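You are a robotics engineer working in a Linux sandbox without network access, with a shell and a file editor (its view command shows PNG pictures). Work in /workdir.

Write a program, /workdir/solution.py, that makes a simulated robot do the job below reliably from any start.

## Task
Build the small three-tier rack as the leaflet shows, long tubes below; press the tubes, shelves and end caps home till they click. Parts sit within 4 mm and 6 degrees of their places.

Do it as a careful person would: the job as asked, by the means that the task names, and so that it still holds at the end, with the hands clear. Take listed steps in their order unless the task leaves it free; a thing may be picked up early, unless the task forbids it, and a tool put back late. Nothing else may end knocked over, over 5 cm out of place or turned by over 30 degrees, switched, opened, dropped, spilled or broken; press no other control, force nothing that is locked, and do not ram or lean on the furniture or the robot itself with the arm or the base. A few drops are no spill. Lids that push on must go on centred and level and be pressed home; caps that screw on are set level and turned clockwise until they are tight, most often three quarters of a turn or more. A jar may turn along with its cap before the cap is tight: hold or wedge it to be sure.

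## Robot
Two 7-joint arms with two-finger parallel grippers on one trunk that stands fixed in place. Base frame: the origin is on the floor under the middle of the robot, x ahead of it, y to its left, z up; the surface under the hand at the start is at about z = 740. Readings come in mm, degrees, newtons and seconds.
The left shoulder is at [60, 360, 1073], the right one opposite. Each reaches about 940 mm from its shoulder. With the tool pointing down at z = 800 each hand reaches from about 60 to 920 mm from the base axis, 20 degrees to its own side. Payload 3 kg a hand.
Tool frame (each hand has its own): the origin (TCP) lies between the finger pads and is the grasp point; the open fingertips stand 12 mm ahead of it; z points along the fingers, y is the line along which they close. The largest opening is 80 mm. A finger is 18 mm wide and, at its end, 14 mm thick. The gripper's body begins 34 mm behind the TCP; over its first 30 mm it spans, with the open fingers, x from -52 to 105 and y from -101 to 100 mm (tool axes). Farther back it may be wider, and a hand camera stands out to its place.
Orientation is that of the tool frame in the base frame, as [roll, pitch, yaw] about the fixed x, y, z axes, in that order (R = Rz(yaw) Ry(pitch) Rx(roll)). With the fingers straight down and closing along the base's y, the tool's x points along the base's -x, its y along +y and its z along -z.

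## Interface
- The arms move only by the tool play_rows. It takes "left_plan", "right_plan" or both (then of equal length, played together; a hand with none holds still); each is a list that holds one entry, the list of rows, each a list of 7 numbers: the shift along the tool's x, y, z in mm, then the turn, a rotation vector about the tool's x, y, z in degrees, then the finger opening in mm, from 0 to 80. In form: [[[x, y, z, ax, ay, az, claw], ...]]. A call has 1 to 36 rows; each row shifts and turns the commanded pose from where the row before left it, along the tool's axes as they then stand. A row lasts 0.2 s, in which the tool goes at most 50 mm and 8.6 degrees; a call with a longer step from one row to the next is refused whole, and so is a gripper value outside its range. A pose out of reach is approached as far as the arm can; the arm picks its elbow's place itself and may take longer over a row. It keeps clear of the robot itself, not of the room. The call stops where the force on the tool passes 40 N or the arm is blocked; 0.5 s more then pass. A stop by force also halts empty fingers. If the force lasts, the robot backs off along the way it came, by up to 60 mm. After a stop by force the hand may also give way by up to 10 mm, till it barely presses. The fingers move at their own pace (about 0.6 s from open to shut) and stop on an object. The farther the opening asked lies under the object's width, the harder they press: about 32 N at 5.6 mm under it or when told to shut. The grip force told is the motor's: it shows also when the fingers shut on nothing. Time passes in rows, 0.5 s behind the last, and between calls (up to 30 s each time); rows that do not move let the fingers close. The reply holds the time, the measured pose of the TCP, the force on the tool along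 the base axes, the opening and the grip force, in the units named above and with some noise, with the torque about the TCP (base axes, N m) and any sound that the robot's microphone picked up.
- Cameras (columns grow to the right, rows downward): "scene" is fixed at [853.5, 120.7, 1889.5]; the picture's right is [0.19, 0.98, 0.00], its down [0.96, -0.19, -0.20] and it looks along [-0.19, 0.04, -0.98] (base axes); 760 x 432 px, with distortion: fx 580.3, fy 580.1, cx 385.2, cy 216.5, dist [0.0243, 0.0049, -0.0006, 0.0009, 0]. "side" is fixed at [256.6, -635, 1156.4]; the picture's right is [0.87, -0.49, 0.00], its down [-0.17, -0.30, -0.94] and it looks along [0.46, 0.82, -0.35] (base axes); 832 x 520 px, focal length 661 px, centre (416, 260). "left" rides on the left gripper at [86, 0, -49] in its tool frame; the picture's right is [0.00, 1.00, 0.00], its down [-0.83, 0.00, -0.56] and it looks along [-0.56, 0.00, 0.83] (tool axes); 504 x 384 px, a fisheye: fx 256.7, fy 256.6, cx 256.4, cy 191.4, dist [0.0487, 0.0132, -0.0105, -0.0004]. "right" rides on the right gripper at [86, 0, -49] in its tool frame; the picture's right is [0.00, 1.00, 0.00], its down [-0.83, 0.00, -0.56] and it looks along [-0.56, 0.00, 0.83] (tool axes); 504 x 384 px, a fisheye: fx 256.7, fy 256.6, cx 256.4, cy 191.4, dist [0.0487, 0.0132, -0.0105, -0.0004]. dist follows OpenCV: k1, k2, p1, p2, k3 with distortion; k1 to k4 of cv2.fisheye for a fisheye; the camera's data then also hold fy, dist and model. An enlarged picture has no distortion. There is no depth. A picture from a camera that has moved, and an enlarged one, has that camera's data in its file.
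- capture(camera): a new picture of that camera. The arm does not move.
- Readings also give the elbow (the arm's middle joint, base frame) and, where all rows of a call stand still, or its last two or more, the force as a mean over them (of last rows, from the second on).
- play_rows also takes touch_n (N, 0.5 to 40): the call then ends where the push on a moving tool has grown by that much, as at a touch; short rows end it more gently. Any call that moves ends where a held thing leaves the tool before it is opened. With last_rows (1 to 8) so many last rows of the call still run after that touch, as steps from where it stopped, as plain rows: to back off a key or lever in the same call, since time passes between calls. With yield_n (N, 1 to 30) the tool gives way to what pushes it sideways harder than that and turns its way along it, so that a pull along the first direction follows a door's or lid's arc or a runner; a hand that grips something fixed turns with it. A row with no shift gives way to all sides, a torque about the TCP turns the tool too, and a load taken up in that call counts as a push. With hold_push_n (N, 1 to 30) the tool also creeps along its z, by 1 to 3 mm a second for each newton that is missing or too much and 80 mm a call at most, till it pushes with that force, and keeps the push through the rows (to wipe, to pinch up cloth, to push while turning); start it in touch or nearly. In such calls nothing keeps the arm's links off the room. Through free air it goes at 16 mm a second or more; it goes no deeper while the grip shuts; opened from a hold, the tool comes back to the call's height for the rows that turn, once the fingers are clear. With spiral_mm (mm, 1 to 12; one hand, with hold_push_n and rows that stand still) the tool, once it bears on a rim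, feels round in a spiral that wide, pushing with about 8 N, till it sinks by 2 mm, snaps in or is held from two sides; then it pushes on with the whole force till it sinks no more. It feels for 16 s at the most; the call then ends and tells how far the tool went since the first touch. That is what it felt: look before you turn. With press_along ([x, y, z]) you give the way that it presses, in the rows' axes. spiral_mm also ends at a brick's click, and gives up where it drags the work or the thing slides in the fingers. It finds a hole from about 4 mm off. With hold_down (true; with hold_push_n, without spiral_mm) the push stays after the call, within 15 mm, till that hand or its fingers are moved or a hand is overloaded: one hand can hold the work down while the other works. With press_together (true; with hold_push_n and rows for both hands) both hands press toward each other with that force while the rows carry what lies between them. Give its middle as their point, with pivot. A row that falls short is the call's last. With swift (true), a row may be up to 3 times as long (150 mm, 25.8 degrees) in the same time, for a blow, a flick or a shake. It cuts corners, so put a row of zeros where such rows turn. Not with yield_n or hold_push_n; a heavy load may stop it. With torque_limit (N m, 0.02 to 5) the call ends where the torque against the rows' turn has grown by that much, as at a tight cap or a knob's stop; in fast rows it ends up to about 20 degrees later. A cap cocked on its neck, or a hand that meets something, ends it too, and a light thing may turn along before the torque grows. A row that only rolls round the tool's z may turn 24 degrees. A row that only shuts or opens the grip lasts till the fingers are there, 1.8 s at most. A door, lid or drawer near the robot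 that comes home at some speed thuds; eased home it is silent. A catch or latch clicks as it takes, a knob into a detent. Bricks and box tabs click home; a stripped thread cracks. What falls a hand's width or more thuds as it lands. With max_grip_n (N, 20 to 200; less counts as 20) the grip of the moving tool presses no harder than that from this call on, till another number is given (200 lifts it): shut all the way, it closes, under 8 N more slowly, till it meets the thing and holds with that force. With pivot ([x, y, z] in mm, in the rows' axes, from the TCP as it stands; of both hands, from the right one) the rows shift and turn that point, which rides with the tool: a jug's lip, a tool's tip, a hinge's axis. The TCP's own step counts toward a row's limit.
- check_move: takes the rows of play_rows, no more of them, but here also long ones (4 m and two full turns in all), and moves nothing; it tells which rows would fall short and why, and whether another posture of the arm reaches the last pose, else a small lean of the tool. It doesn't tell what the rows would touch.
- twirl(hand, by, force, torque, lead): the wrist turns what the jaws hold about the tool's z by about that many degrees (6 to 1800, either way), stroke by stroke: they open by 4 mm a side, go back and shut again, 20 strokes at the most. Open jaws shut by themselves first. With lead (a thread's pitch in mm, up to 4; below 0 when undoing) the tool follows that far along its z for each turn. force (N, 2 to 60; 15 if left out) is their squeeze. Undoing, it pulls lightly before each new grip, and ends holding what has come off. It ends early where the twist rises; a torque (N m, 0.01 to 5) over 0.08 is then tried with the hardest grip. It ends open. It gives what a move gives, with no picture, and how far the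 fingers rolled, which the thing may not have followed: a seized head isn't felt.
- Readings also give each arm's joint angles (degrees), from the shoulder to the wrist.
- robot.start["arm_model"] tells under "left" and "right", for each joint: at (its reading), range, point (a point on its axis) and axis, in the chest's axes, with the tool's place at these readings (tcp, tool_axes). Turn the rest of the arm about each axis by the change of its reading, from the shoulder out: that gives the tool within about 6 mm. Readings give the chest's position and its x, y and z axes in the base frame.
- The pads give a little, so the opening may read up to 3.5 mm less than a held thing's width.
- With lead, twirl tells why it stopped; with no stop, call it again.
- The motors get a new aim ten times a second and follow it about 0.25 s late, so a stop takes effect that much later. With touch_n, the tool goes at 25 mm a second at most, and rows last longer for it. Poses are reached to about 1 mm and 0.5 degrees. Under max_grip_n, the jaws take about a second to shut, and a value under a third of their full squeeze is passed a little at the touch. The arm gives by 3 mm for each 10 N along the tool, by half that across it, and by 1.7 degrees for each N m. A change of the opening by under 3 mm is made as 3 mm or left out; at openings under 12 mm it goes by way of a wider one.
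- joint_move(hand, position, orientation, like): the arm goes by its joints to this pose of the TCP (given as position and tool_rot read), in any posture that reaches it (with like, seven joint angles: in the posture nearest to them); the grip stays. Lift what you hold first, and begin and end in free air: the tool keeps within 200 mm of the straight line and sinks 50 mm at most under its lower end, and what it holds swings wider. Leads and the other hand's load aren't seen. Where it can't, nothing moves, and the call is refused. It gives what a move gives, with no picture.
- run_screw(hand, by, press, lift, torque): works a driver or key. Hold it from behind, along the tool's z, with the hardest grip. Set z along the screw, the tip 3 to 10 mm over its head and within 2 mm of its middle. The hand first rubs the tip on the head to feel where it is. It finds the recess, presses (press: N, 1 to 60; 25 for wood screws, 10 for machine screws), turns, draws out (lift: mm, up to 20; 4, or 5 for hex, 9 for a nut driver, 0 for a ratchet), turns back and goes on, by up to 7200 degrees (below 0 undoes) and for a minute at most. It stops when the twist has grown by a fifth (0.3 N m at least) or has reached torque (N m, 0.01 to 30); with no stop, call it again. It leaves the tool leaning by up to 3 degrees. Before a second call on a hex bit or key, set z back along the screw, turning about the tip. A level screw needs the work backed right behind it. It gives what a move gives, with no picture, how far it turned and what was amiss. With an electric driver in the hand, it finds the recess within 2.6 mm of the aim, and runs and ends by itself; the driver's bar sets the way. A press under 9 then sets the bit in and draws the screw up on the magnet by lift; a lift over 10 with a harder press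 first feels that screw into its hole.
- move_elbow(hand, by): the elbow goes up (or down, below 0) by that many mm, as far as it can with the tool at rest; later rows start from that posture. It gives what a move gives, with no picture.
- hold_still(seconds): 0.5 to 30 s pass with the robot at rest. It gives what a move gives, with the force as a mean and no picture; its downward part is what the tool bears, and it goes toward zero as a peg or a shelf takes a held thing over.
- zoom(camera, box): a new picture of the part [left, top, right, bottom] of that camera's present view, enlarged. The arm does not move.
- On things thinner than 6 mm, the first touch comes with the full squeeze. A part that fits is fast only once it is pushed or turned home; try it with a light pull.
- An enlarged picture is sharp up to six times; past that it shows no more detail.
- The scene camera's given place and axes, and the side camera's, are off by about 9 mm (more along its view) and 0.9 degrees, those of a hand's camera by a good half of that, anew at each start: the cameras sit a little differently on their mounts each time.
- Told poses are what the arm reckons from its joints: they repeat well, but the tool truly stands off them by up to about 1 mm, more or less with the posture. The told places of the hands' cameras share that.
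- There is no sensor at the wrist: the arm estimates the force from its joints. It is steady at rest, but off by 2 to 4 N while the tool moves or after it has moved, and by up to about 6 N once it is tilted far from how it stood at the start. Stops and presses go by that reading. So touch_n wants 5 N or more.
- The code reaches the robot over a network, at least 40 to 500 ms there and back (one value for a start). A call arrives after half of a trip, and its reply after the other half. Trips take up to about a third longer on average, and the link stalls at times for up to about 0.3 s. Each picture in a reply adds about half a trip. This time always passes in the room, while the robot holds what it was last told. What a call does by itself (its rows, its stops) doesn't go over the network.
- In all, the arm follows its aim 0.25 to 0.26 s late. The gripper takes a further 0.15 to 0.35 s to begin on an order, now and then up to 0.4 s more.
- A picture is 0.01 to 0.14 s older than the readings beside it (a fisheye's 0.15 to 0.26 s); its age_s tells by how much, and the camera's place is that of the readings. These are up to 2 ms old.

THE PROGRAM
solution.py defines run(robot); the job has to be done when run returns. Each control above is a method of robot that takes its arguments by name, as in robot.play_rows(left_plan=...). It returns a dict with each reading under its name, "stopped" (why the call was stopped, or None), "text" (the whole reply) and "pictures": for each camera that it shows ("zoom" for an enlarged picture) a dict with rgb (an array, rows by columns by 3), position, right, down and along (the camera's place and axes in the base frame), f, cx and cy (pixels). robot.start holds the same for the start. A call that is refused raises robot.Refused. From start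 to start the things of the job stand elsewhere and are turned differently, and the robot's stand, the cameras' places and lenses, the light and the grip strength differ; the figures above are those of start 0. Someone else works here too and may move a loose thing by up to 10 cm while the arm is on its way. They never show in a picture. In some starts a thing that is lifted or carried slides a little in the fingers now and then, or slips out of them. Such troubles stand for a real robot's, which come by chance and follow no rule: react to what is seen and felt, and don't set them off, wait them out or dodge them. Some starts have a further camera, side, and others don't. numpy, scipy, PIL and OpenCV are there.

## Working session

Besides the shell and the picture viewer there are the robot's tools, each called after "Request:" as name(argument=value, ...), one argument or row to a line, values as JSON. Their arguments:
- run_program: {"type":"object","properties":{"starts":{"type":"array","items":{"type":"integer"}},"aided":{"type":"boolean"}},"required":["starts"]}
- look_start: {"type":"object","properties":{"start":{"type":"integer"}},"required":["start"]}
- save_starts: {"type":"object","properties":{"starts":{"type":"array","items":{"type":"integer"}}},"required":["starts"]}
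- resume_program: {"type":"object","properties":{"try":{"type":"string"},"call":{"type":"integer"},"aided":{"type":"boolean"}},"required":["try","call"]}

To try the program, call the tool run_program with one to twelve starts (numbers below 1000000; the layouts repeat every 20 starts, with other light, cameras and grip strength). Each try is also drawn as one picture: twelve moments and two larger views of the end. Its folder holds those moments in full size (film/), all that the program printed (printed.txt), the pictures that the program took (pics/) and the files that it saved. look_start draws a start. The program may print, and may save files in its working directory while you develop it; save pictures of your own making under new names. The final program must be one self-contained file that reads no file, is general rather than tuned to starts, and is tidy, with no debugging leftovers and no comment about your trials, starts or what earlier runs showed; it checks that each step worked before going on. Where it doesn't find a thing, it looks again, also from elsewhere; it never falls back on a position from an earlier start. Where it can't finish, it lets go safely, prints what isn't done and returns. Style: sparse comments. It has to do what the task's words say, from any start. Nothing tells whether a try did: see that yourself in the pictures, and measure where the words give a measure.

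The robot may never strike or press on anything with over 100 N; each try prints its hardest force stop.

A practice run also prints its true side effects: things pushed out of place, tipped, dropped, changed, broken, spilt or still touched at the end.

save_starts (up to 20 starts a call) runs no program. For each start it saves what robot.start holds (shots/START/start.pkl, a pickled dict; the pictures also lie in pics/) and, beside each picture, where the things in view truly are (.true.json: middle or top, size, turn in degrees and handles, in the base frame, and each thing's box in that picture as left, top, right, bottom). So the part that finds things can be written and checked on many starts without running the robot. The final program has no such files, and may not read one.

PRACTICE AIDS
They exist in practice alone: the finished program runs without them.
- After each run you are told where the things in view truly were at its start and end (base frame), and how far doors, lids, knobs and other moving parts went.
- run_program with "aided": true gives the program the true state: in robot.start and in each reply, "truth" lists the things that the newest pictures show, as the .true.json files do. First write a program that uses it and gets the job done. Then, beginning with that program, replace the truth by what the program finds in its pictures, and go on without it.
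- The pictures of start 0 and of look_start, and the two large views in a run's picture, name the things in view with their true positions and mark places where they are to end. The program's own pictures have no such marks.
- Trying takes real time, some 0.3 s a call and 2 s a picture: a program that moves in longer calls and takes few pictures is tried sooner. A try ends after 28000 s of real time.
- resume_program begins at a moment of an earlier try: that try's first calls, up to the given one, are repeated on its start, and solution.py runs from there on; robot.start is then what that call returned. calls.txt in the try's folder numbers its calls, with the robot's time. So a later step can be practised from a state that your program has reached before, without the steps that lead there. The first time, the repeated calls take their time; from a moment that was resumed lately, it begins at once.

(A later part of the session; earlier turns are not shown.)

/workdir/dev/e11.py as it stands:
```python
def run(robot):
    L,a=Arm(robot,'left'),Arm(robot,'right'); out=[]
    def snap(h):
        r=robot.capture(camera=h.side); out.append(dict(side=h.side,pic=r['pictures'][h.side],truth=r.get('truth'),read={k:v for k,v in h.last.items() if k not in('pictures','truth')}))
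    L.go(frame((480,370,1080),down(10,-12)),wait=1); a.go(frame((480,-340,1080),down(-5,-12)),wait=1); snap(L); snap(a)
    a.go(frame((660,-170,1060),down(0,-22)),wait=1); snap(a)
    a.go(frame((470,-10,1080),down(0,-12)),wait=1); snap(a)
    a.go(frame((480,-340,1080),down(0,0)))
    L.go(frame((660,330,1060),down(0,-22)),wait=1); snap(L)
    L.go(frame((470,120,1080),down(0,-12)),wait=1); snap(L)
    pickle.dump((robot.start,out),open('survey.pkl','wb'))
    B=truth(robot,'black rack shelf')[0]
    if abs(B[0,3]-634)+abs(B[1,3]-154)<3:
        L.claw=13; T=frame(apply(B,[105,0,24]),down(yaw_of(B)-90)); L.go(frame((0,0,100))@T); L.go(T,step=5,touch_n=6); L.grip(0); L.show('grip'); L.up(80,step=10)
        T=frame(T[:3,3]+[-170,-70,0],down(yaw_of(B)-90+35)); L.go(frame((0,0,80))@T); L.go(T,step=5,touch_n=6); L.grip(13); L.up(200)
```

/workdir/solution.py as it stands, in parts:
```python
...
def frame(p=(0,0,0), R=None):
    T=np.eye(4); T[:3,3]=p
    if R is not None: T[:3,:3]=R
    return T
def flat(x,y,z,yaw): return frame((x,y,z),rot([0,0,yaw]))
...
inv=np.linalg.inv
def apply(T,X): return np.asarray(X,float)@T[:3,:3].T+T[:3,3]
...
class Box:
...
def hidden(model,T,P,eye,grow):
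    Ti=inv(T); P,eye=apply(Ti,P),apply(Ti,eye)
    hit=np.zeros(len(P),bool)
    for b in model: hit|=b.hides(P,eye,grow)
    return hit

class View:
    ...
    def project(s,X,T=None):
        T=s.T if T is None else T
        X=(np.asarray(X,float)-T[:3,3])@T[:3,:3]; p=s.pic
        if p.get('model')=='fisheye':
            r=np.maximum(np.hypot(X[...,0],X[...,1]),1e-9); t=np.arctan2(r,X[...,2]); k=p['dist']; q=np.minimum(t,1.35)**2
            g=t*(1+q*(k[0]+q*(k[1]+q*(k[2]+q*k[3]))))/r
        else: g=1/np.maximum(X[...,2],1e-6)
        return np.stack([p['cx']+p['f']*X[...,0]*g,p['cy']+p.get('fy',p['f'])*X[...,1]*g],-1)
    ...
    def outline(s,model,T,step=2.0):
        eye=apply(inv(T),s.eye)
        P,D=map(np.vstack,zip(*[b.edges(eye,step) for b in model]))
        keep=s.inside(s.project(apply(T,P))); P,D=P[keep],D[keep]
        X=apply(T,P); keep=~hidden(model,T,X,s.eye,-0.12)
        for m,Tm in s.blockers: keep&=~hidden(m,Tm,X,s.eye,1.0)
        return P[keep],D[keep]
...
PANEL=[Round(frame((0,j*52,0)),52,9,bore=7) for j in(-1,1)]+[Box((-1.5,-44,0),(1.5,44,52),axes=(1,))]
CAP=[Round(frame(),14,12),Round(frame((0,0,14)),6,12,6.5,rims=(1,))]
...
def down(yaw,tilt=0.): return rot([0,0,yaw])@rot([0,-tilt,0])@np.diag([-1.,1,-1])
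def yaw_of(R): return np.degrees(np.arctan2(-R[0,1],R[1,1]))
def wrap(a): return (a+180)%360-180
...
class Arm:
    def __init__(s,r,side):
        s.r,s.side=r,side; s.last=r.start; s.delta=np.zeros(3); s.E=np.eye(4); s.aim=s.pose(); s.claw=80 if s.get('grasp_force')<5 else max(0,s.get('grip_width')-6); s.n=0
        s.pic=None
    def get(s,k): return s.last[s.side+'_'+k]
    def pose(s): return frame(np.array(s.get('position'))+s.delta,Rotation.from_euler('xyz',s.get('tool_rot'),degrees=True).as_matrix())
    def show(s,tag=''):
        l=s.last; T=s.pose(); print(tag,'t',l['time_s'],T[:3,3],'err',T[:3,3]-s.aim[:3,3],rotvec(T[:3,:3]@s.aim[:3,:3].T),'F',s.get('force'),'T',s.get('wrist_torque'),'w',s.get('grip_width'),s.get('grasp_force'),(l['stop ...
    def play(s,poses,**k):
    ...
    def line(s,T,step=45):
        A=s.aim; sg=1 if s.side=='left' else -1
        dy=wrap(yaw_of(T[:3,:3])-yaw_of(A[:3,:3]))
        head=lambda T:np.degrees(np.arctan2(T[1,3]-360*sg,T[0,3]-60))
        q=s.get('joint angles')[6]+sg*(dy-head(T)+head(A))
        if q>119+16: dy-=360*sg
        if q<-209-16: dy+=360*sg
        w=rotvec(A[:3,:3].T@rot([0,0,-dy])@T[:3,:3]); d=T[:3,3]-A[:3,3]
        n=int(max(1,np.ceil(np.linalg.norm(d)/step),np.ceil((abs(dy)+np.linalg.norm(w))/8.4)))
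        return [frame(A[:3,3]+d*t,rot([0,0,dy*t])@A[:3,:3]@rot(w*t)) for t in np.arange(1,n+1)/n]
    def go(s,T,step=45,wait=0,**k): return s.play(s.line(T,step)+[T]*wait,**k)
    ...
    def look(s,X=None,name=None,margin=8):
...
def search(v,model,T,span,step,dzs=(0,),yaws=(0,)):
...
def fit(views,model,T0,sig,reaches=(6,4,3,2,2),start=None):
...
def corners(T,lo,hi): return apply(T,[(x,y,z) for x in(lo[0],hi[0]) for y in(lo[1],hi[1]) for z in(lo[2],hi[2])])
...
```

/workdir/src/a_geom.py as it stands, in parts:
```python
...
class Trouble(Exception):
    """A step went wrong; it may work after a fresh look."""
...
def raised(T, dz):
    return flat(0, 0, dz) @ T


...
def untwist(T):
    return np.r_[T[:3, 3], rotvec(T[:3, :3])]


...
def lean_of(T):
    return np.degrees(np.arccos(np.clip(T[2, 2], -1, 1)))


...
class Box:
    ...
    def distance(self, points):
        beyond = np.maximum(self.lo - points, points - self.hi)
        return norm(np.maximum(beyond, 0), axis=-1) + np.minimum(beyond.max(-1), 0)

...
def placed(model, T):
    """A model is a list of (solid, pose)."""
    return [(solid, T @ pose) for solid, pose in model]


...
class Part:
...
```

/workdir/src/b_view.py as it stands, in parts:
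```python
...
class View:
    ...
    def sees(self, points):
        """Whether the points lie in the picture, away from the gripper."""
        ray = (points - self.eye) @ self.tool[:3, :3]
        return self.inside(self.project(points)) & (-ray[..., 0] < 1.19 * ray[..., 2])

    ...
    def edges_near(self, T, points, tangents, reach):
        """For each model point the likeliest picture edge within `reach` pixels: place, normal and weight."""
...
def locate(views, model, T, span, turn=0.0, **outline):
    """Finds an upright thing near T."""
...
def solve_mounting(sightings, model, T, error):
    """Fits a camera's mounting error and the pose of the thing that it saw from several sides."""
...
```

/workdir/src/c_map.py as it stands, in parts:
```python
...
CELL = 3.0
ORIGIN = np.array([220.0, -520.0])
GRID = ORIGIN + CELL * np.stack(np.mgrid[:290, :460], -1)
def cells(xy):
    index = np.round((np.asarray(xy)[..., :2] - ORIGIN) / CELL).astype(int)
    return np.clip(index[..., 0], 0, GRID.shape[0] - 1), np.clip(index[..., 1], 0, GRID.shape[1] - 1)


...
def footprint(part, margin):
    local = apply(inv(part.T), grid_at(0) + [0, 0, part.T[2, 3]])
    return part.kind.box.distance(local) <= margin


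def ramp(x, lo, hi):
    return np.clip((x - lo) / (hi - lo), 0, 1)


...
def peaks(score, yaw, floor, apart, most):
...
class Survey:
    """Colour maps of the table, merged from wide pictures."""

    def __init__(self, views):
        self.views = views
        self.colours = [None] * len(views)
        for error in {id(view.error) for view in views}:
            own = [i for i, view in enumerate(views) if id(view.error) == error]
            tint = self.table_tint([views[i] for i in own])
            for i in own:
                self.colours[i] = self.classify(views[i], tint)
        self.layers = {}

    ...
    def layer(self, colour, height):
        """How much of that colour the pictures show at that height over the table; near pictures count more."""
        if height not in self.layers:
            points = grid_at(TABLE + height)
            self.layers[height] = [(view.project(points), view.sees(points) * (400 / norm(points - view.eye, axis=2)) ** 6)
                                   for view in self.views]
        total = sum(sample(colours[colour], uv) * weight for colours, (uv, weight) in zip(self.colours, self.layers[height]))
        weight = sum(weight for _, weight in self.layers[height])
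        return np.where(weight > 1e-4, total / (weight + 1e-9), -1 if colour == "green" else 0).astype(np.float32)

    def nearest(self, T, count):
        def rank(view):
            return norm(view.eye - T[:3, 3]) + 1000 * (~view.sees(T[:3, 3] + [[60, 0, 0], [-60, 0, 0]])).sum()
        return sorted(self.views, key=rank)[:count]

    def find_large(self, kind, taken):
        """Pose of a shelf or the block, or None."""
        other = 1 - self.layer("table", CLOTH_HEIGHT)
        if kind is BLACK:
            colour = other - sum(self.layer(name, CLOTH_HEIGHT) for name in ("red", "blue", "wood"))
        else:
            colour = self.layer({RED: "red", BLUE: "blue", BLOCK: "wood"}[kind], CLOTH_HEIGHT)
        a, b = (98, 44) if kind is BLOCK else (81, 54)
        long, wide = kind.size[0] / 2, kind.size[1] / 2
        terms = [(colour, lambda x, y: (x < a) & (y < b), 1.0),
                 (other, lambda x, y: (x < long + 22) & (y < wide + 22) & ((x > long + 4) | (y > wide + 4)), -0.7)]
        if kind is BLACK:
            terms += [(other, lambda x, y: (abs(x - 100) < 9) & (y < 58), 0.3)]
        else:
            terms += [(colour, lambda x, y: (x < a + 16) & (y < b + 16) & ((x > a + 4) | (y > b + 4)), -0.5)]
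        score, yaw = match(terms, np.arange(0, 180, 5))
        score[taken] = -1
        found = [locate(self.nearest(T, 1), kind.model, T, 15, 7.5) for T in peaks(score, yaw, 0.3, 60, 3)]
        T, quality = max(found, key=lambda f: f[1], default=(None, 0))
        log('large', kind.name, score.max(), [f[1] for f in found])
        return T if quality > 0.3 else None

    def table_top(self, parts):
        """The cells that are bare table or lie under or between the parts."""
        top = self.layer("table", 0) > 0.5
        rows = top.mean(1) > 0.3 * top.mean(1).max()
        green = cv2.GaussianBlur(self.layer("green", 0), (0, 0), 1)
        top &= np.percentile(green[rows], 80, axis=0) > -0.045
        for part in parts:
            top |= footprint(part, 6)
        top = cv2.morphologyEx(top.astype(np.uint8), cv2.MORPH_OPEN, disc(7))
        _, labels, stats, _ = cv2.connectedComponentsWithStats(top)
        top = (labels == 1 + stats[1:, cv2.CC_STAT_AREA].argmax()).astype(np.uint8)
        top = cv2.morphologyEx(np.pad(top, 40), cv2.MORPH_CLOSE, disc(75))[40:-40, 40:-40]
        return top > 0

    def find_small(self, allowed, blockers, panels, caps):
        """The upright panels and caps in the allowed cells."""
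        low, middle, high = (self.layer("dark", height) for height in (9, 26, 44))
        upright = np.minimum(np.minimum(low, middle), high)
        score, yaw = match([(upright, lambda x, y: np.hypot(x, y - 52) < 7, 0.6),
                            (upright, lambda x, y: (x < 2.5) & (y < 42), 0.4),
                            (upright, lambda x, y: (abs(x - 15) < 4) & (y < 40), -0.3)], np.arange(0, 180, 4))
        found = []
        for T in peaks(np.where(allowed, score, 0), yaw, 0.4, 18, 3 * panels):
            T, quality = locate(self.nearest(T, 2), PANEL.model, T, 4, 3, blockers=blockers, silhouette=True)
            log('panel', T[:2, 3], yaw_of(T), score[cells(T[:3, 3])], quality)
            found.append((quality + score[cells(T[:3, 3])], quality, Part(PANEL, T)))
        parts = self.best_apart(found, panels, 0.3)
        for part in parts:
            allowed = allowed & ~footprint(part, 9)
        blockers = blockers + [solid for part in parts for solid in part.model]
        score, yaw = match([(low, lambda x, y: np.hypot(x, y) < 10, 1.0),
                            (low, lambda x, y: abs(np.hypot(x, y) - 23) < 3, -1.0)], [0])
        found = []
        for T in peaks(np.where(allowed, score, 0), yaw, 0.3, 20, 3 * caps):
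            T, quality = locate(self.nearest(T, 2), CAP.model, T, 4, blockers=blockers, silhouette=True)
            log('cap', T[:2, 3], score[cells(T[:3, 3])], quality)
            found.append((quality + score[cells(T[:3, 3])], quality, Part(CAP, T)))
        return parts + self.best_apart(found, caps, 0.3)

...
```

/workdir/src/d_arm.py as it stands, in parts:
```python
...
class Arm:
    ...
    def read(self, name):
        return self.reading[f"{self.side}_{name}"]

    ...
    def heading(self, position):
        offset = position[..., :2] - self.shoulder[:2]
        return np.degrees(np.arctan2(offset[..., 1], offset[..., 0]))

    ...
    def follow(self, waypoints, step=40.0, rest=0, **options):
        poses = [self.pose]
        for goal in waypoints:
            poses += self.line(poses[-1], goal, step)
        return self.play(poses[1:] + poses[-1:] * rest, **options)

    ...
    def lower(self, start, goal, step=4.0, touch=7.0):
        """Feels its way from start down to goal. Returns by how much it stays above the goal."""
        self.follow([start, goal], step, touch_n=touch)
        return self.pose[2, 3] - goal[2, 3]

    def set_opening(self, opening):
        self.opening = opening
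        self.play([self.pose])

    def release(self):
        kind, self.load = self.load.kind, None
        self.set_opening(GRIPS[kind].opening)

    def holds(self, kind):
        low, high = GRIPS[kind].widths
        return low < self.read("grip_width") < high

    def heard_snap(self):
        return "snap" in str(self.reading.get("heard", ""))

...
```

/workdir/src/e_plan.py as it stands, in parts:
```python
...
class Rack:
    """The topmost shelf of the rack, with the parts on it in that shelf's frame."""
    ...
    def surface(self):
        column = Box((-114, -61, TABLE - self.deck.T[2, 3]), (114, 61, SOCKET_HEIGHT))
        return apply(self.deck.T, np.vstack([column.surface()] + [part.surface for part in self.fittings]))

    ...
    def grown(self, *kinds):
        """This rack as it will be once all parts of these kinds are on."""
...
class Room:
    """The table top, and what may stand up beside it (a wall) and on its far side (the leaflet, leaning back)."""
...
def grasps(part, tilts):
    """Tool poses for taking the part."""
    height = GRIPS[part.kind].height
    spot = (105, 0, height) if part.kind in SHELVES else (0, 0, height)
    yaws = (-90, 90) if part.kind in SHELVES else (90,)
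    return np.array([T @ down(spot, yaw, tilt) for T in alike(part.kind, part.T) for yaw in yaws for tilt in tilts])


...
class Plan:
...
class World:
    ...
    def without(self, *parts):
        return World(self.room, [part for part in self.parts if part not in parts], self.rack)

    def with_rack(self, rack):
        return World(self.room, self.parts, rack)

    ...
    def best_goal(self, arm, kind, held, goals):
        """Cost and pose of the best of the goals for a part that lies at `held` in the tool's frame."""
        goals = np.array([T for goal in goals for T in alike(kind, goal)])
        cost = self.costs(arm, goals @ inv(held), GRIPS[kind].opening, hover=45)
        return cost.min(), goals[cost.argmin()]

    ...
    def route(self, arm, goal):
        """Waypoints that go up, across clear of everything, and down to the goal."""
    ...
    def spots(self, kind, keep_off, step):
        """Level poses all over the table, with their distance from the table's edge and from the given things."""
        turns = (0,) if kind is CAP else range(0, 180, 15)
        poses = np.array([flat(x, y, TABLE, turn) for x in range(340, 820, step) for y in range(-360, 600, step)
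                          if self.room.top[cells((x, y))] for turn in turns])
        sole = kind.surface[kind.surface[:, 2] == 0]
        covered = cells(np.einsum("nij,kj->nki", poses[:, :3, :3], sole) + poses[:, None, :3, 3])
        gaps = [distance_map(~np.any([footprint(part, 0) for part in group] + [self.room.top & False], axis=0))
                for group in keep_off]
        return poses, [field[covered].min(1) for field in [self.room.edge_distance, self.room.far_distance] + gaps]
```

```bash
cd /workdir; python3 - <<'E'
s=open('src/c_map.py').read()
s=s.replace('''    def __init__(self, views):
        self.views = views
''','''    def __init__(self, views, blockers=()):
        self.views, self.blockers = views, list(blockers)
''')
s=s.replace('''            self.layers[height] = [(view.project(points), view.sees(points) * (400 / norm(points - view.eye, axis=2)) ** 6)
                                   for view in self.views]
''','''            self.layers[height] = []
            for view in self.views:
                seen = view.sees(points)
                seen[seen] = ~hidden(self.blockers, points[seen], view.eye, 6)
                self.layers[height].append((view.project(points), seen * (400 / norm(points - view.eye, axis=2)) ** 6))
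''')
s=s.replace('''            return norm(view.eye - T[:3, 3]) + 1000 * (~view.sees(T[:3, 3] + [[60, 0, 0], [-60, 0, 0]])).sum()
''','''            points = T[:3, 3] + [[50, 0, 10], [0, 0, 10], [-50, 0, 10]]
            seen = view.sees(points) & ~hidden(self.blockers, points, view.eye, 6)
            return norm(view.eye - T[:3, 3]) + 300 * (~seen).sum()
''')
s=s.replace('''locate(self.nearest(T, 1), kind.model, T, 15, 7.5) for T in peaks(score, yaw, 0.3, 60, 3)]''','''locate(self.nearest(T, 1), kind.model, T, 15, 7.5, blockers=self.blockers)
                 for T in peaks(score, yaw, 0.3, 60, 3)]''')
s=s.replace('''    def table_top(self, parts):''','''    def find_tubes(self, block):
        """The tubes that stand in the block; each row holds one length."""
        views, rows = self.nearest(block.T, 3), []
        blockers = block.model + self.blockers
        for kind, holes in product(TUBES, (HOLES[:4], HOLES[4:])):
            tubes = [Part(kind, block.T @ flat(x, y, HOLE_FLOOR)) for x, y in holes]
            rows.append([(fit(views, kind.model, tube.T, [1, 1] + [0.01] * 4, (3, 2), blockers=blockers)[1], tube)
                         for tube in tubes])
        log('tubes', np.array([[q for q, _ in row] for row in rows]).ravel())
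        return max(rows[0] + rows[3], rows[1] + rows[2], key=lambda found: sum(quality for quality, _ in found))

    def table_top(self, parts):''')
s=s.replace('''        """The upright panels and caps in the allowed cells."""
''','''        """The upright panels and caps in the allowed cells."""
        blockers = blockers + self.blockers
''')
open('src/c_map.py','w').write(s)
E
cat > src/f_job.py <<'E'

# ---------------------------------------------------------------- the job

LOOKOUTS = [(480, 370, -12), (660, 370, 0), (640, 90, 0), (470, 90, -12)]
LOOKOUT_HEIGHT = 1100
STEPS = [LONG] * 4 + [PANEL] * 2 + [BLUE] + [SHORT] * 4 + [PANEL] * 2 + [RED] + [CAP] * 4


def around(T, low, high):
    return apply(T, Box(low, high).corners())


class Job:
    def __init__(self, robot):
        self.arms = [Arm(robot, "left"), Arm(robot, "right")]
        self.world = None
        self.todo = list(STEPS)
        self.resting = None

    # ------------------------------------------------------------ getting about

    def park(self, arm):
        if not arm.parked:
            home = down((450, 430 * arm.sign, 1120))
            arm.follow(self.world.route(arm, home) if self.world else [home])
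            arm.parked = True

    def travel(self, arm, goal, rest=2):
        for other in self.arms:
            if other is not arm:
                self.park(other)
        arm.follow(self.world.route(arm, goal) if self.world else [goal], rest=rest)

    # ------------------------------------------------------------ looking

    def wide_views(self, shift=0):
        views = []
        for arm in self.arms:
            for x, y, tilt in LOOKOUTS:
                self.travel(arm, down((x + shift, (y - shift) * arm.sign, LOOKOUT_HEIGHT), 0, tilt))
                views.append(arm.look())
        return views

    def take_stock(self, views):
        """Finds the table and all that is still to be fitted."""
        rack = self.world and self.world.rack
        blockers, taken = [], np.zeros(GRID.shape[:2], bool)
        if rack:
            self.find_rack(Survey(views).nearest(rack.deck.T, 1)[0])
            top = rack.surface[:, 2].max() - TABLE
            blockers = [(Box((-114, -61, 0), (114, 61, top)), raised(rack.deck.T, TABLE - rack.deck.T[2, 3]))]
            taken |= footprint(rack.deck, 40)
        survey, parts, missing = Survey(views, blockers), [], []
        for kind in [kind for kind in (RED, BLUE) if kind in self.todo] + [BLOCK] + [BLACK] * (not rack):
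            T = survey.find_large(kind, taken)
            if T is None:
                missing.append(kind.name)
            else:
                parts.append(Part(kind, T))
                taken |= footprint(parts[-1], 40)
        standing = parts + [rack.deck] * bool(rack)
        room = self.world.room if rack else Room(survey.table_top(parts), (-540, 540))
        allowed = room.edge_distance > 6
        for part in standing:
            allowed &= ~footprint(part, 8)
        for block in [part for part in parts if part.kind is BLOCK]:
            found = sorted(survey.find_tubes(block), key=lambda f: -f[0])
            for kind in TUBES:
                parts += [tube for quality, tube in found if tube.kind is kind and quality > 0.1][:self.todo.count(kind)]
        solids = [solid for part in parts for solid in part.model]
        parts += survey.find_small(allowed, solids, self.todo.count(PANEL), self.todo.count(CAP))
        self.world = World(room, parts, rack)
        missing += [kind.name for kind in (LONG, SHORT, PANEL, CAP) if len(self.world.of(kind)) < self.todo.count(kind)]
        show_world(self, survey)  # dev
        return missing

    def survey(self):
        views = []
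        for shift in (0, 45, -35):
            views += self.wide_views(shift)
            missing = self.take_stock(views)
            if not missing:
                break
            print("Not found yet:", ", ".join(missing))
        return views

    def calibrate(self, arm, target, fittings=()):
        """Measures how the hand's camera is mounted by looking at one thing from several sides."""
        model = target.kind.model + [solid for part in fittings for solid in placed(part.model, inv(target.T))]
        height = max(part.kind.height for part in [target, *fittings])
        centre, T, sightings = target.T[:3, 3] + UP * height / 2, target.T, []
        options = list(product(range(-80, 81, 10), (0, 10, 20, 30), (24, 34)))
        poses = []
        for turn, tilt, slant in options:
            R = down((0, 0, 0), arm.heading(centre) + turn, tilt)[:3, :3]
            ray = R @ [-np.sin(np.radians(slant)), 0, np.cos(np.radians(slant))]
            poses.append(frame(centre - (225 + height / 3) * ray - R @ arm.mount[:3, 3], R))
        costs = self.world.costs(arm, poses, arm.opening) + [np.inf * (T[2, 3] < TABLE + height + 45) if
                                                             T[2, 3] < TABLE + height + 45 else 0 for T in poses]
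        for wanted in ((0, 0, 24), (-80, 0, 24), (0, 30, 24), (80, 0, 24)):
            self.travel(arm, poses[np.argmin(costs + norm((np.array(options) - wanted) / (5, 3, 6), axis=1))])
            x, y = np.array(target.kind.size[:2]) / 2 + 12
            view = arm.look(around(T, (-x, -y, 0), (x, y, height)))
            seen = search(view, model, T, 14, 2, (-1.5, 0, 1.5), range(-8, 9, 4))
            seen, quality = fit([view], model, seen, [9] * 3 + [1] * 3, (8, 6, 4, 3, 2))
            show(view, 'cal', quality, (model, seen))  # dev
            if quality < 0.35:
                raise Trouble(f"the {target.kind.name} isn't where it was")
            points, tangents = view.outline(model, seen)
            sightings.append((view, points, *view.edges_near(seen, points, tangents, 2)))
            arm.error[:], T = solve_mounting(sightings, model, T, arm.error)
            log('mount', arm.side, arm.error, T[:3, 3], yaw_of(T), quality)

    def find_rack(self, view, blockers=(), wide=True):
        rack = self.world.rack
        model, T = rack.model, rack.deck.T
        T, quality = locate([view], model, T, 6, 1, blockers=[*blockers, *rack.clutter])
        if quality < 0.33 and wide:
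            T = search(view, model, rack.deck.T, 110, 5, range(-48, 49, 4), blockers=blockers)
            T, quality = locate([view], model, T, 6, 3, blockers=blockers)
        show(view, 'rack', quality, (model, T))  # dev
        log('rack', quality, T[:3, 3], yaw_of(T), T[:3, 3] - rack.deck.T[:3, 3])
        if quality < 0.33:
            raise Trouble("the rack isn't where it was")
        rack.deck.T = flat(*T[:2, 3], rack.deck.T[2, 3], yaw_of(T))

    def measure_load(self, arm, view):
        load = arm.load
        model = placed(load.kind.model, load.T)
        T, quality = fit([view], model, view.tool, (2, 0.7, 2, 0.7, 2, 0.5), (9, 6, 4, 3, 2, 2))
        show(view, 'held', quality, (model, T))  # dev
        log('held', load.kind.name, quality, untwist(inv(view.tool) @ T))
        if quality < 0.2:
            raise Trouble(f"the {load.kind.name} sits badly in the fingers")
        load.T = inv(view.tool) @ T @ load.T

    # ------------------------------------------------------------ handling

    def pick(self, plan):
        arm, part, kind, grip = plan.arm, plan.part, plan.part.kind, GRIPS[plan.part.kind]
        log('PICK', kind.name, arm.side, part.xy, plan.cost, yaw_of(plan.grasp), 180 - lean_of(plan.grasp))
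        offset = inv(part.T) @ plan.grasp
        arm.opening = grip.opening
        self.travel(arm, raised(plan.grasp, grip.hover))
        view = arm.look(apply(part.T, kind.box.corners()) + 8 * np.sign(kind.box.corners()) * [1, 1, 0] @ part.T[:3, :3].T)
        others = self.world.without(part)
        blockers = [solid for other in others.parts if norm(other.xy - part.xy) < 220 for solid in other.model]
        T, quality = locate([view], kind.model, part.T, 7, 0 if kind in (LONG, SHORT, CAP) else 3.5,
                            blockers=blockers, silhouette=kind.dark)
        show(view, 'pick', quality, (kind.model, T))  # dev
        log('seen', kind.name, quality, T[:3, 3], yaw_of(T), T[:3, 3] - part.T[:3, 3])
        if quality < 0.38:
            raise Trouble(f"the {kind.name} isn't where it was")
        part.T = flat(*T[:2, 3], part.T[2, 3], yaw_of(T))
        grasp = part.T @ offset
        above = raised(grasp, kind.height - grip.height + 20)
        arm.follow([above], 15)
        if arm.lower(above, grasp, 5) > 3:
            raise Trouble(f"the fingers met something over the {kind.name}")
        arm.set_opening(0)
        if not arm.holds(kind):
            arm.set_opening(grip.opening)
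            raise Trouble(f"the fingers missed the {kind.name}")
        held = inv(arm.pose) @ part.T
        held[1, 3] -= apply(held, offset[:3, 3])[1]
        arm.load, self.world = Part(kind, held), others
        arm.lift(32, 12)
        return arm

    def set_down(self, arm, goal):
        load = arm.load
        goal = self.world.best_goal(arm, load.kind, load.T, [goal])[1]
        self.travel(arm, raised(goal, 30) @ inv(load.T))
        self.measure_load(arm, arm.look(apply(arm.pose, load.surface)))
        tool = goal @ inv(load.T)
        if arm.lower(raised(tool, 25), raised(tool, -1), 4, 6) > 5:
            raise Trouble(f"something is under the {load.kind.name}")
        T = arm.pose @ load.T
        arm.release()
        self.world.parts.append(Part(load.kind, flat(*T[:2, 3], TABLE, yaw_of(T))))
        arm.lift(load.kind.height + 10, 15)
        return self.world.parts[-1]

    # ------------------------------------------------------------ making room

    def set_aside(self, part, future):
        """Moves a panel or cap to a free spot from which it can be fitted when the rack stands as `future`."""
        others = self.world.without(part)
        fixed = others.parts + [others.rack.deck] if others.rack else others.parts
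        poses, (edge, far, apart, clear) = others.spots(part.kind, [fixed, [future.deck]], 20)
        reach = np.min([norm(poses[:, :2, 3] - arm.shoulder[:2], axis=1) for arm in self.arms], axis=0)
        cost = (4 * ramp(apart, 75, 25) + 4 * ramp(clear, 190, 70) + 2 * ramp(edge, 50, 20) + 3 * ramp(far, 130, 50)
                + 3 * ramp(reach, 640, 760) + 3 * ramp(reach, 430, 340) + norm(poses[:, :2, 3] - part.xy, axis=1) / 400)
        cost[(edge < 20) | (apart < 25) | (clear < 70)] = np.inf
        seats = [future.deck.T @ flat(x, 0, SOCKET_HEIGHT) for x in (-105, 105)]
        for _ in range(25):
            k = cost.argmin()
            if np.isinf(cost[k]):
                break
            cost[norm(poses[:, :2, 3] - poses[k, :2, 3], axis=1) < 30] += 1
            cost[k] = np.inf
            if self.access(others.with_rack(future), Part(part.kind, poses[k])) < 8:
                plan = self.world.plan(self.arms, part, [poses[k]], (0, 12, -12, 20, -20))
                if np.isfinite(plan.cost):
                    log('ASIDE', part.kind.name, part.xy, poses[k, :2, 3], yaw_of(poses[k]))
                    return self.set_down(self.pick(plan), poses[k])
        raise Trouble(f"no free spot for the {part.kind.name}")

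    def access(self, world, part):
        """How hard the part is to take in that world, with a hand that also reaches the rack."""
        middle = world.rack.deck.T[:3, 3]
        return min(world.without(part).costs(arm, grasps(part, [0]), GRIPS[part.kind].opening, 70).min()
                   for arm in self.arms if norm(middle[:2] - arm.shoulder[:2]) < 800)

    def rehearse(self, world, site):
        """The cost of fitting all tubes and shelves with the rack at that site."""
        world, total = world.with_rack(Rack(Part(BLACK, site), [])), 0
        for kind in (LONG, LONG, LONG, LONG, BLUE, SHORT, SHORT, SHORT, SHORT, RED):
            plan, seat = self.next_fitting(world, kind)
            total += plan.cost
            if np.isinf(total):
                break
            world = world.without(plan.part).with_rack(Rack(world.rack.deck, world.rack.fittings))
            world.rack.add(kind, seat)
        return total

    def choose_site(self, base):
        """A place for the rack that both hands reach well and that needs little clearing."""
        world = self.world.without(base, *self.world.of(PANEL, CAP))
        small = self.world.of(PANEL, CAP)
        groups = [world.of(BLOCK), world.of(BLUE, RED)] + [[part] for part in small]
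        poses, (edge, far, block, shelves, *gaps) = world.spots(BLACK, groups, 15)
        sockets = np.einsum("nij,kj->nki", poses[:, :2, :2], SOCKETS) + poses[:, None, :2, 3]
        left, right = (norm(sockets - arm.shoulder[:2], axis=2) for arm in self.arms)
        cost = (6 * ramp(right.max(1), 700, 790) ** 2 + 4 * ramp(left.max(1), 700, 800) ** 2
                + 4 * ramp(np.minimum(left, right).min(1), 470, 380) + 5 * ramp(block, 130, 40) ** 2
                + 4 * ramp(shelves, 120, 30) ** 2 + 2 * ramp(edge, 50, 20) + 4 * ramp(far, 170, 90)
                + sum(0.7 * ramp(gap, 90, 60) + 0.5 * (gap < 30) for gap in gaps)
                + norm(poses[:, :2, 3] - base.xy, axis=1) / 300 + abs(wrap(yaw_of(poses) - yaw_of(base.T), 180)) / 150)
        cost[(edge < 20) | (block < 35) | (shelves < 25) | (right.max(1) > 800) | (left.max(1) > 820)] = np.inf
        options = []
        for attempt in range(14):
            k = cost.argmin()
            if np.isinf(cost[k]) or attempt >= 3 and options:
                break
            total = world.plan(self.arms, base, [poses[k]]).cost
            total += self.rehearse(world, poses[k]) / 4 if np.isfinite(total) else 0
            log('site', poses[k, :2, 3], yaw_of(poses[k]), cost[k], total)
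            if np.isfinite(total):
                options.append((total + cost[k], poses[k]))
            cost[(norm(poses[:, :2, 3] - poses[k, :2, 3], axis=1) < 35)
                 & (abs(wrap(yaw_of(poses) - yaw_of(poses[k]), 180)) < 20)] = np.inf
        if not options:
            raise Trouble("no place for the rack")
        return min(options, key=lambda option: option[0])[1]

    def place_base(self):
        if not self.world.of(BLACK):
            raise Trouble("the black shelf isn't in sight")
        base = self.world.of(BLACK)[0]
        site = self.choose_site(base)
        future = Rack(Part(BLACK, site), []).grown(LONG, BLUE, SHORT, RED, CAP)
        for part in self.world.of(PANEL, CAP):
            if BLACK.box.distance(apply(inv(site), part.surface) * [1, 1, 0]).min() < 30:
                self.set_aside(part, future)
        plan = self.world.plan(self.arms, base, [site])
        while np.isinf(plan.cost):
            small = self.world.of(PANEL, CAP)
            freed = [self.world.without(part).plan(self.arms, base, [site]).cost for part in small]
            if np.isinf(min(freed, default=np.inf)):
                raise Trouble("the black shelf can't be taken")
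            self.set_aside(small[np.argmin(freed)], future)
            plan = self.world.plan(self.arms, base, [site])
        base = self.set_down(self.pick(plan), site)
        self.world = self.world.without(base).with_rack(Rack(base, []))

    def clear_around_rack(self):
        """Moves off the panels and caps that the growing rack would shut in."""
        for kind, stages, gone in ((PANEL, (LONG, BLUE, SHORT), (LONG, SHORT)),
                                   (CAP, (LONG, BLUE, SHORT, RED, CAP), (LONG, SHORT, BLUE, RED, PANEL))):
            future = self.world.rack.grown(*stages)
            for part in self.world.of(kind):
                if self.access(self.world.without(*self.world.of(*gone)).with_rack(future), part) > 8:
                    self.set_aside(part, future)

    # ------------------------------------------------------------ fitting

    def next_fitting(self, world, kind):
        """The plan and the seat for the next part of that kind. Far seats come first, while they are easy to reach."""
        rack, best = world.rack, (Plan(np.inf), None)
        for part in world.of(kind):
            shoulder = min((arm.shoulder[:2] for arm in self.arms), key=lambda s: norm(s - part.xy))
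            seats = sorted(rack.seats(kind), key=lambda seat: -norm((rack.deck.T @ seat)[:2, 3] - shoulder))
            for seat in seats if kind in (PANEL, CAP) else seats[:1]:
                plan = world.plan(self.arms, part, [raised(rack.deck.T @ seat, self.shortfall(rack, kind))])
                if kind in TUBES:
                    plan.cost += (900 - norm(part.xy - shoulder)) / 100 * 0
                if plan.cost < best[0].cost:
                    best = plan, seat
        return best

    @staticmethod
    def shortfall(rack, kind):
        """How far over its seat a panel is let go, as the hand can't go down between long tubes."""
        return max(0, rack.post_top - SOCKET_HEIGHT - GRIPS[PANEL].height - 35) if kind is PANEL else 0

    def align(self, arm, seat, gap):
        """Hovers over the seat, measures load and rack in one picture, and returns the tool pose that seats the load."""
        rack, load = self.world.rack, arm.load
        lift = self.shortfall(rack, load.kind)
        goal = raised(self.world.best_goal(arm, load.kind, load.T, [raised(rack.deck.T @ seat, lift)])[1], -lift)
        seat = inv(rack.deck.T) @ goal
        self.travel(arm, raised(goal, gap) @ inv(load.T))
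        x, y = np.array(load.kind.size[:2]) / 2 + 25
        for _ in range(4):
            view = arm.look(around(rack.deck.T @ seat, (-x, -y, 10 - seat[2, 3]), (x, y, gap + load.kind.height)))
            self.measure_load(arm, view)
            held = arm.pose @ load.T
            self.find_rack(view, placed(load.kind.model, held), wide=False)
            goal = rack.deck.T @ seat
            turn = untwist(inv(goal) @ held)[3:]
            log('align', turn, goal[:3, 3] - held[:3, 3])
            if load.kind in SHELVES:
                askew = max(abs(turn[2]) / 0.3, norm(turn[:2]) / 0.8)
            else:
                askew = max(abs(turn[2]) / 0.7 * (load.kind is PANEL), norm(turn[:2]) / (3 if load.kind is CAP else 1.2))
            if askew < 1 and norm(goal[:2, 3] - held[:2, 3]) < 5:
                break
            arm.follow([raised(goal, gap) @ inv(load.T)], 10, rest=2)
            held = arm.pose @ load.T
        return frame(goal[:3, 3] - held[:3, 3]) @ arm.pose

    def insert(self, arm, seat):
        """Brings the load onto its seat and lets go. Returns whether it has clicked."""
        rack, kind = self.world.rack, arm.load.kind
        entry = {PANEL: rack.post_top - SOCKET_HEIGHT if kind is PANEL else 0, CAP: CAP_DEPTH}.get(kind, SOCKET_DEPTH)
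        gap, stop = entry + (25 if kind is CAP else 9), max(self.shortfall(rack, kind), 1.5)
        for attempt in range(3):
            tool = self.align(arm, seat, gap)
            arm.follow([raised(tool, entry + 3)], 8)
            short = arm.lower(raised(tool, entry + 3), raised(tool, stop), 3)
            log('short', short, arm.read('force'), arm.read('wrist_torque'))
            if short < (2.5 if kind is CAP else 6) and (kind not in SHELVES or self.lies_level(arm, seat)):
                break
            arm.follow([raised(tool, gap)], 8)
        else:
            raise Trouble(f"the {kind.name} won't go onto its seat")
        clicked = False
        if kind in (LONG, SHORT, CAP):
            arm.follow([raised(arm.pose, -13)], 1.5, touch_n=13 if kind is CAP else 19)
            clicked = arm.heard_snap()
            log('press', clicked, arm.pose[2, 3] - tool[2, 3], arm.read('force'))
            arm.follow([raised(arm.pose, 1)]) if False else None
        arm.release()
        arm.follow([raised(tool, entry * (kind is PANEL) + 45)], 15)
        return clicked

    def lies_level(self, arm, seat):
        self.measure_load(arm, arm.look(apply(arm.pose, arm.load.surface)))
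        held = arm.pose @ arm.load.T
        log('level', lean_of(held), held[2, 3] - (self.world.rack.deck.T @ seat)[2, 3])
        return lean_of(held) < 2 and held[2, 3] - (self.world.rack.deck.T @ seat)[2, 3] < 5.5

    def press(self, kind, seat):
        """Presses a resting part home with shut fingertips."""
        rack = self.world.rack
        top = rack.deck.T @ seat @ flat(0, 0, CLOTH_HEIGHT if kind in SHELVES else kind.height)
        poses = np.array([down(top[:3, 3] + 12 * UP, yaw) for yaw in range(0, 360, 10)])
        options = [(self.world.costs(arm, poses, 0, 45) + arm.parked, arm) for arm in self.arms]
        costs, arm = min(options, key=lambda option: option[0].min())
        tool = poses[costs.argmin()]
        arm.opening = 0
        self.travel(arm, raised(tool, 45), rest=0)
        clicked = False
        for force in (28, 35):
            arm.follow([raised(tool, 14)], 15)
            arm.lower(raised(tool, 14), raised(tool, -16), 2, force)
            clicked = arm.heard_snap()
            log('pressed', clicked, arm.pose[2, 3] - tool[2, 3], arm.read('force'))
            if clicked:
                break
        arm.follow([raised(tool, 45)], 15)
        return clicked

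    def fit_next(self):
        kind, rack = self.todo[0], self.world.rack
        arm = next((arm for arm in self.arms if arm.load), None)
        if not arm:
            if not self.world.of(kind):
                raise Trouble(f"no {kind.name} in sight")
            plan, self.seat = self.next_fitting(self.world, kind)
            if np.isinf(plan.cost):
                raise Trouble(f"no way to take a {kind.name}")
            arm = self.pick(plan)
        clicked = self.insert(arm, self.seat)
        if kind is not PANEL and not clicked and not self.press(kind, self.seat):
            raise Trouble(f"the {kind.name} didn't click")
        rack.add(kind, self.seat)
        self.todo.pop(0)
        log('DONE', kind.name, len(self.todo))

    # ------------------------------------------------------------ the whole

    def recover(self):
        for arm in self.arms:
            if not arm.parked:
                arm.lift(40, 12)
        arm = next((arm for arm in self.arms if arm.load), None)
        if not arm:
            self.survey()
        elif self.world.rack:
            arm.lift(min(80, 1130 - arm.pose[2, 3]))
            arm.follow([arm.pose], rest=2)
            self.find_rack(arm.look(), placed(arm.load.kind.model, arm.pose @ arm.load.T))

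    def persist(self, step):
        for attempt in range(4):
            try:
                if attempt:
                    self.recover()
                return step()
            except Trouble as trouble:
                print("Trouble:", trouble)
                log('TROUBLE', str(trouble))
        raise Trouble("too many troubles")

    def calibrate_hands(self):
        for arm, kind in zip(self.arms, (BLACK, BLOCK)):
            if not self.world.of(kind):
                raise Trouble(f"the {kind.name} isn't in sight")
            self.calibrate(arm, self.world.of(kind)[0], self.world.of(*TUBES) if kind is BLOCK else ())

    def build(self):
        views = self.survey()
        self.persist(self.calibrate_hands)
        if self.take_stock(views):
            self.survey()
        checkpoint(self, views)  # dev
        self.persist(self.place_base)
        self.persist(self.clear_around_rack)
        while self.todo:
            self.persist(self.fit_next)


def run(robot):
    job = Job(robot)
    try:
        job.build()
        print("The rack is built.")
    except Trouble as trouble:
        print(f"Stopped: {trouble}. Not fitted:", ", ".join(kind.name for kind in job.todo))
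    for arm in job.arms:
        job.park(arm)
E
cat > src/z_dev.py <<'E'

import pickle, time, sys, os
np.set_printoptions(precision=2, suppress=True, linewidth=200)
T0, COUNT, CLOCK, TRUTH = time.time(), [0], [0], {}
def log(*a): print(f'[{CLOCK[0]:.0f}|{time.time()-T0:.0f}]', *[x if isinstance(x, (str, bool)) else np.round(x, 2) for x in a], flush=True)
def trace(arm, goal, options):
    r = arm.reading; CLOCK[0] = r['time_s']; e = untwist(inv(goal) @ arm.pose)
    extra = {k: v for k, v in r.items() if not k.startswith(('left', 'right', 'chest')) and k not in ('text', 'pictures', 'time_s', 'stopped', 'truth')}
    q = arm.read('joint angles')
    if extra or r['stopped'] or norm(e[:3]) > 2.5 or norm(e[3:]) > 1 or abs(q[4]) > 45:
        log('   ..', arm.side, arm.pose[:3, 3], e, arm.read('force'), arm.read('grip_width'), (r['stopped'] or '')[:90], str(extra or '')[:200], str(q) if abs(q[4]) > 45 else '')
def show(view, tag, quality, *items):
    COUNT[0] += 1; im = np.ascontiguousarray(view.picture['rgb'][:, :, ::-1])
    for model, T in items:
        P, _ = view.outline(model, T)
        for u in view.project(apply(T, P)): cv2.circle(im, (int(u[0] * 16), int(u[1] * 16)), 12, (0, 255, 255), -1, cv2.LINE_AA, 4)
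    cv2.putText(im, f'{quality:.2f}', (4, im.shape[0] - 8), 0, .6, (255, 0, 255), 2)
    cv2.imwrite(f'o{COUNT[0]:03d}_{tag}.jpg', im); log('   pic', f'o{COUNT[0]:03d}_{tag}')
    if SAVE: pickle.dump((view.picture, view.tool, view.error.copy(), view.gripper[1][0].lo[1], [T for _, T in items]), open(f'o{COUNT[0]:03d}_{tag}.pkl', 'wb'))
def show_world(job, S):
    w = job.world; COUNT[0] += 1
    im = np.dstack([S.layer('dark', 26), S.layer('table', 0) * .4 + w.room.top * .3, S.layer('wood', 24) * .5 + S.layer('red', 24)]) * 255; im = np.ascontiguousarray(im.clip(0, 255).astype(np.uint8))
    for p in w.parts + ([w.rack.deck] if w.rack else []):
        c = (apply(p.T, p.kind.box.corners()[[0, 2, 6, 4]])[:, :2] - ORIGIN) / CELL; cv2.polylines(im, [np.int32(c[:, ::-1].round())], True, (255, 255, 255), 1)
    cv2.imwrite(f'o{COUNT[0]:03d}_map.png', im[::-1, ::-1])
    log('WORLD', f'o{COUNT[0]:03d}', str([(p.kind.name[:5], *np.round(p.xy).astype(int).tolist()) for p in w.parts]))
def checkpoint(job, views):
    if STOP == 'survey':
        pickle.dump((job.arms[0].robot.start, [(v.picture, v.tool, 0 if v.error is job.arms[0].error else 1) for v in views], [a.error for a in job.arms], TRUTH), open('survey.pkl', 'wb')); raise Trouble('checkpoint')
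_look = Arm.look
class Spy:
    def __init__(s, r): s.r = r
    def __getattr__(s, k):
        f = getattr(s.r, k)
        if not callable(f) or k == 'Refused': return f
        def g(**a):
            r = f(**a)
            if k in ('capture', 'zoom'):
                for t in r.get('truth') or []: TRUTH[(t['name'], tuple(t['centre']))] = t
                LAST[:] = r.get('truth') or []
            return r
        return g
LAST = []
_run = run
def run(robot): _run(Spy(robot))
E
cat > dev/build.py <<'E'
import sys,re,glob
mode=sys.argv[1] if len(sys.argv)>1 else 'dev'
s=''.join(open(f).read() for f in sorted(glob.glob('/workdir/src/[a-y]_*.py')))
if mode=='final':
    s=''.join(l for l in s.splitlines(True) if not l.strip().startswith('log(') and not l.rstrip().endswith('# dev'))
else:
    s+=open('/workdir/src/z_dev.py').read()+f"STOP={mode!r}\nSAVE={'save' in sys.argv}\n"
open('/workdir/solution.py','w').write(s); compile(s,'solution.py','exec'); print(len(s.splitlines()),'lines')
E
python3 dev/build.py survey save
```

```text
1476 lines
```

Request:
run_program(
  starts=[40,41],
  aided=true,
)

```text
start 40: the program crashed; ended at 23 s after 18 calls; force stops 0; side effects: none; picture: runs/021_start40/film.png
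truly, at the start (base frame, mm): black rack shelf middle [721.0, 151.0, 759.0], turned -2.0 degrees; stiff side panel middle [493.0, -151.0, 766.0], turned -4.0 degrees; stiff side panel middle [591.0, -214.0, 766.0], turned -118.0 degrees; stiff side panel middle [682.0, -13.0, 766.0], turned -25.0 degrees; stiff side panel middle [645.0, -143.0, 766.0], turned 96.0 degrees; long rack tube middle [832.0, 13.0, 807.0], turned -85.0 degrees; long rack tube middle [836.0, -34.0, 807.0], turned -85.0 degrees; long rack tube middle [840.0, -82.0, 807.0], turned -85.0 degrees; long rack tube middle [844.0, -130.0, 807.0], turned -85.0 degrees; blue rack shelf middle [792.0, 553.0, 759.0], turned -85.0 degrees; short rack tube middle [784.0, 10.0, 790.0], turned -85.0 degrees; short rack tube middle [788.0, -38.0, 790.0], turned -85.0 degrees; short rack tube middle [792.0, -86.0, 790.0], turned -85.0 degrees; short rack tube middle [796.0, -134.0, 790.0], turned -85.0 degrees; red rack shelf middle [577.0, 608.0, 759.0], turned 128.0 degrees; end cap middle [553.0, 343.0, 750.0], turned 179.0 degrees
truly, at the end (base frame, mm): black rack shelf middle [721.0, 151.0, 759.0], turned -2.0 degrees; stiff side panel middle [493.0, -151.0, 766.0], turned -4.0 degrees; stiff side panel middle [591.0, -214.0, 766.0], turned -118.0 degrees; stiff side panel middle [682.0, -13.0, 766.0], turned -25.0 degrees; stiff side panel middle [645.0, -143.0, 766.0], turned 96.0 degrees; long rack tube middle [832.0, 13.0, 807.0], turned -85.0 degrees; long rack tube middle [836.0, -34.0, 807.0], turned -85.0 degrees; long rack tube middle [840.0, -82.0, 807.0], turned -85.0 degrees; long rack tube middle [844.0, -130.0, 807.0], turned -85.0 degrees; blue rack shelf middle [792.0, 553.0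, 759.0], turned -85.0 degrees; short rack tube middle [784.0, 10.0, 790.0], turned -85.0 degrees; short rack tube middle [788.0, -38.0, 790.0], turned -85.0 degrees; short rack tube middle [792.0, -86.0, 790.0], turned -85.0 degrees; short rack tube middle [796.0, -134.0, 790.0], turned -85.0 degrees; red rack shelf middle [577.0, 608.0, 759.0], turned 128.0 degrees; end cap middle [553.0, 343.0, 750.0], turned 179.0 degrees
[22|16] large red shelf 0.73 [0.82]
[22|17] large blue shelf 0.7 [0.59 0.28]
[22|18] large tube block 0.4 [0.66]
[22|20] large black shelf 1.09 [0.16 0.27 0.22]
Traceback (most recent call last):
  File "solution.py", line 1474, in run
    def run(robot): _run(Spy(robot))
                    ~~~~^^^^^^^^^^^^
  File "solution.py", line 1424, in run
    job.build()
    ~~~~~~~~~^^
  File "solution.py", line 1410, in build
    views = self.survey()
  File "solution.py", line 1057, in survey
    missing = self.take_stock(views)
  File "solution.py", line 1037, in take_stock
    standing = parts + [rack.deck] * bool(rack)
                        ^^^^^^^^^
AttributeError: 'NoneType' object has no attribute 'deck'

start 41: the program crashed; ended at 28 s after 18 calls; force stops 0; side effects: none; picture: runs/021_start41/film.png
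truly, at the start (base frame, mm): black rack shelf middle [806.0, 125.0, 759.0], turned -89.0 degrees; stiff side panel middle [674.0, 12.0, 766.0], turned -12.0 degrees; stiff side panel middle [661.0, -174.0, 766.0], turned 100.0 degrees; stiff side panel middle [670.0, -294.0, 766.0], turned -179.0 degrees; stiff side panel middle [548.0, -213.0, 766.0], turned -3.0 degrees; long rack tube middle [850.0, -60.0, 807.0], turned -95.0 degrees; long rack tube middle [846.0, -107.0, 807.0], turned -95.0 degrees; long rack tube middle [842.0, -155.0, 807.0], turned -95.0 degrees; long rack tube middle [838.0, -203.0, 807.0], turned -95.0 degrees; blue rack shelf middle [835.0, 408.0, 759.0], turned -91.0 degrees; short rack tube middle [803.0, -55.0, 790.0], turned -95.0 degrees; short rack tube middle [799.0, -103.0, 790.0], turned -95.0 degrees; short rack tube middle [794.0, -151.0, 790.0], turned -95.0 degrees; short rack tube middle [790.0, -199.0, 790.0], turned -95.0 degrees; red rack shelf middle [632.0, 321.0, 759.0], turned 93.0 degrees; end cap middle [710.0, 155.0, 750.0], turned 119.0 degrees
truly, at the end (base frame, mm): black rack shelf middle [806.0, 125.0, 759.0], turned -89.0 degrees; stiff side panel middle [674.0, 12.0, 766.0], turned -12.0 degrees; stiff side panel middle [661.0, -174.0, 766.0], turned 100.0 degrees; stiff side panel middle [670.0, -294.0, 766.0], turned -179.0 degrees; stiff side panel middle [548.0, -213.0, 766.0], turned -3.0 degrees; long rack tube middle [850.0, -60.0, 807.0], turned -95.0 degrees; long rack tube middle [846.0, -107.0, 807.0], turned -95.0 degrees; long rack tube middle [842.0, -155.0, 807.0], turned -95.0 degrees; long rack tube middle [838.0, -203.0, 807.0], turned -95.0 degrees; blue rack shelf middle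 [835.0, 408.0, 759.0], turned -91.0 degrees; short rack tube middle [803.0, -55.0, 790.0], turned -95.0 degrees; short rack tube middle [799.0, -103.0, 790.0], turned -95.0 degrees; short rack tube middle [794.0, -151.0, 790.0], turned -95.0 degrees; short rack tube middle [790.0, -199.0, 790.0], turned -95.0 degrees; red rack shelf middle [632.0, 321.0, 759.0], turned 93.0 degrees; end cap middle [710.0, 155.0, 750.0], turned 119.0 degrees
[27|18] large red shelf 0.34 [0.66]
[27|19] large blue shelf 0.75 [0.48]
[27|20] large tube block 0.39 [0.89]
[27|22] large black shelf 1.06 [0.16 0.16 0.24]
Traceback (most recent call last):
  File "solution.py", line 1474, in run
    def run(robot): _run(Spy(robot))
                    ~~~~^^^^^^^^^^^^
  File "solution.py", line 1424, in run
    job.build()
    ~~~~~~~~~^^
  File "solution.py", line 1410, in build
    views = self.survey()
  File "solution.py", line 1057, in survey
    missing = self.take_stock(views)
  File "solution.py", line 1037, in take_stock
    standing = parts + [rack.deck] * bool(rack)
                        ^^^^^^^^^
AttributeError: 'NoneType' object has no attribute 'deck'
```

```bash
cd /workdir; python3 - <<'E'
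s=open('src/f_job.py').read()
s=s.replace("standing = parts + [rack.deck] * bool(rack)","standing = parts + [rack.deck] if rack else parts")
s=s.replace("        rack = self.world and self.world.rack\n","        keep_views(self, views)  # dev\n        rack = self.world and self.world.rack\n")
s=s.replace("            arm.follow([raised(arm.pose, 1)]) if False else None\n","")
s=s.replace('''        costs = self.world.costs(arm, poses, arm.opening) + [np.inf * (T[2, 3] < TABLE + height + 45) if
                                                             T[2, 3] < TABLE + height + 45 else 0 for T in poses]
''','''        costs = self.world.costs(arm, poses, arm.opening)
        costs[np.array(poses)[:, 2, 3] < TABLE + height + 45] = np.inf
''')
open('src/f_job.py','w').write(s)
s=open('src/z_dev.py').read()
s=s.replace("for x in a], flush=True)","for x in a], flush=True, file=LOG)").replace("T0, COUNT","LOG = open('log.txt', 'w')\nT0, COUNT")
a=s.index("def checkpoint"); b=s.index("_look =")
s=s[:a]+'''def keep_views(job, views):
    pickle.dump(([(v.picture, v.tool, 0 if v.error is job.arms[0].error else 1) for v in views], [a.error for a in job.arms], TRUTH), open(f'survey{COUNT[0]:03d}.pkl', 'wb'))
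def checkpoint(job, views):
    if STOP == 'survey': raise Trouble('checkpoint')
'''+s[b:]
s=s.replace("def run(robot): _run(Spy(robot))",'''def run(robot):
    try: _run(Spy(robot))
    except Exception:
        import traceback; traceback.print_exc(file=LOG); LOG.flush(); print('CRASH', traceback.format_exc().splitlines()[-1])''')
open('src/z_dev.py','w').write(s)
E
ls runs/021_start40/pics | head -30; python3 dev/build.py survey save
```

```text
000_left.json
000_left.png
000_right.json
000_right.png
000_scene.json
000_scene.png
000_side.json
000_side.png
003_left.json
003_left.png
006_left.json
006_left.png
008_left.json
008_left.png
011_left.json
011_left.png
014_right.json
014_right.png
017_right.json
017_right.png
019_right.json
019_right.png
021_right.json
021_right.png
1481 lines
```

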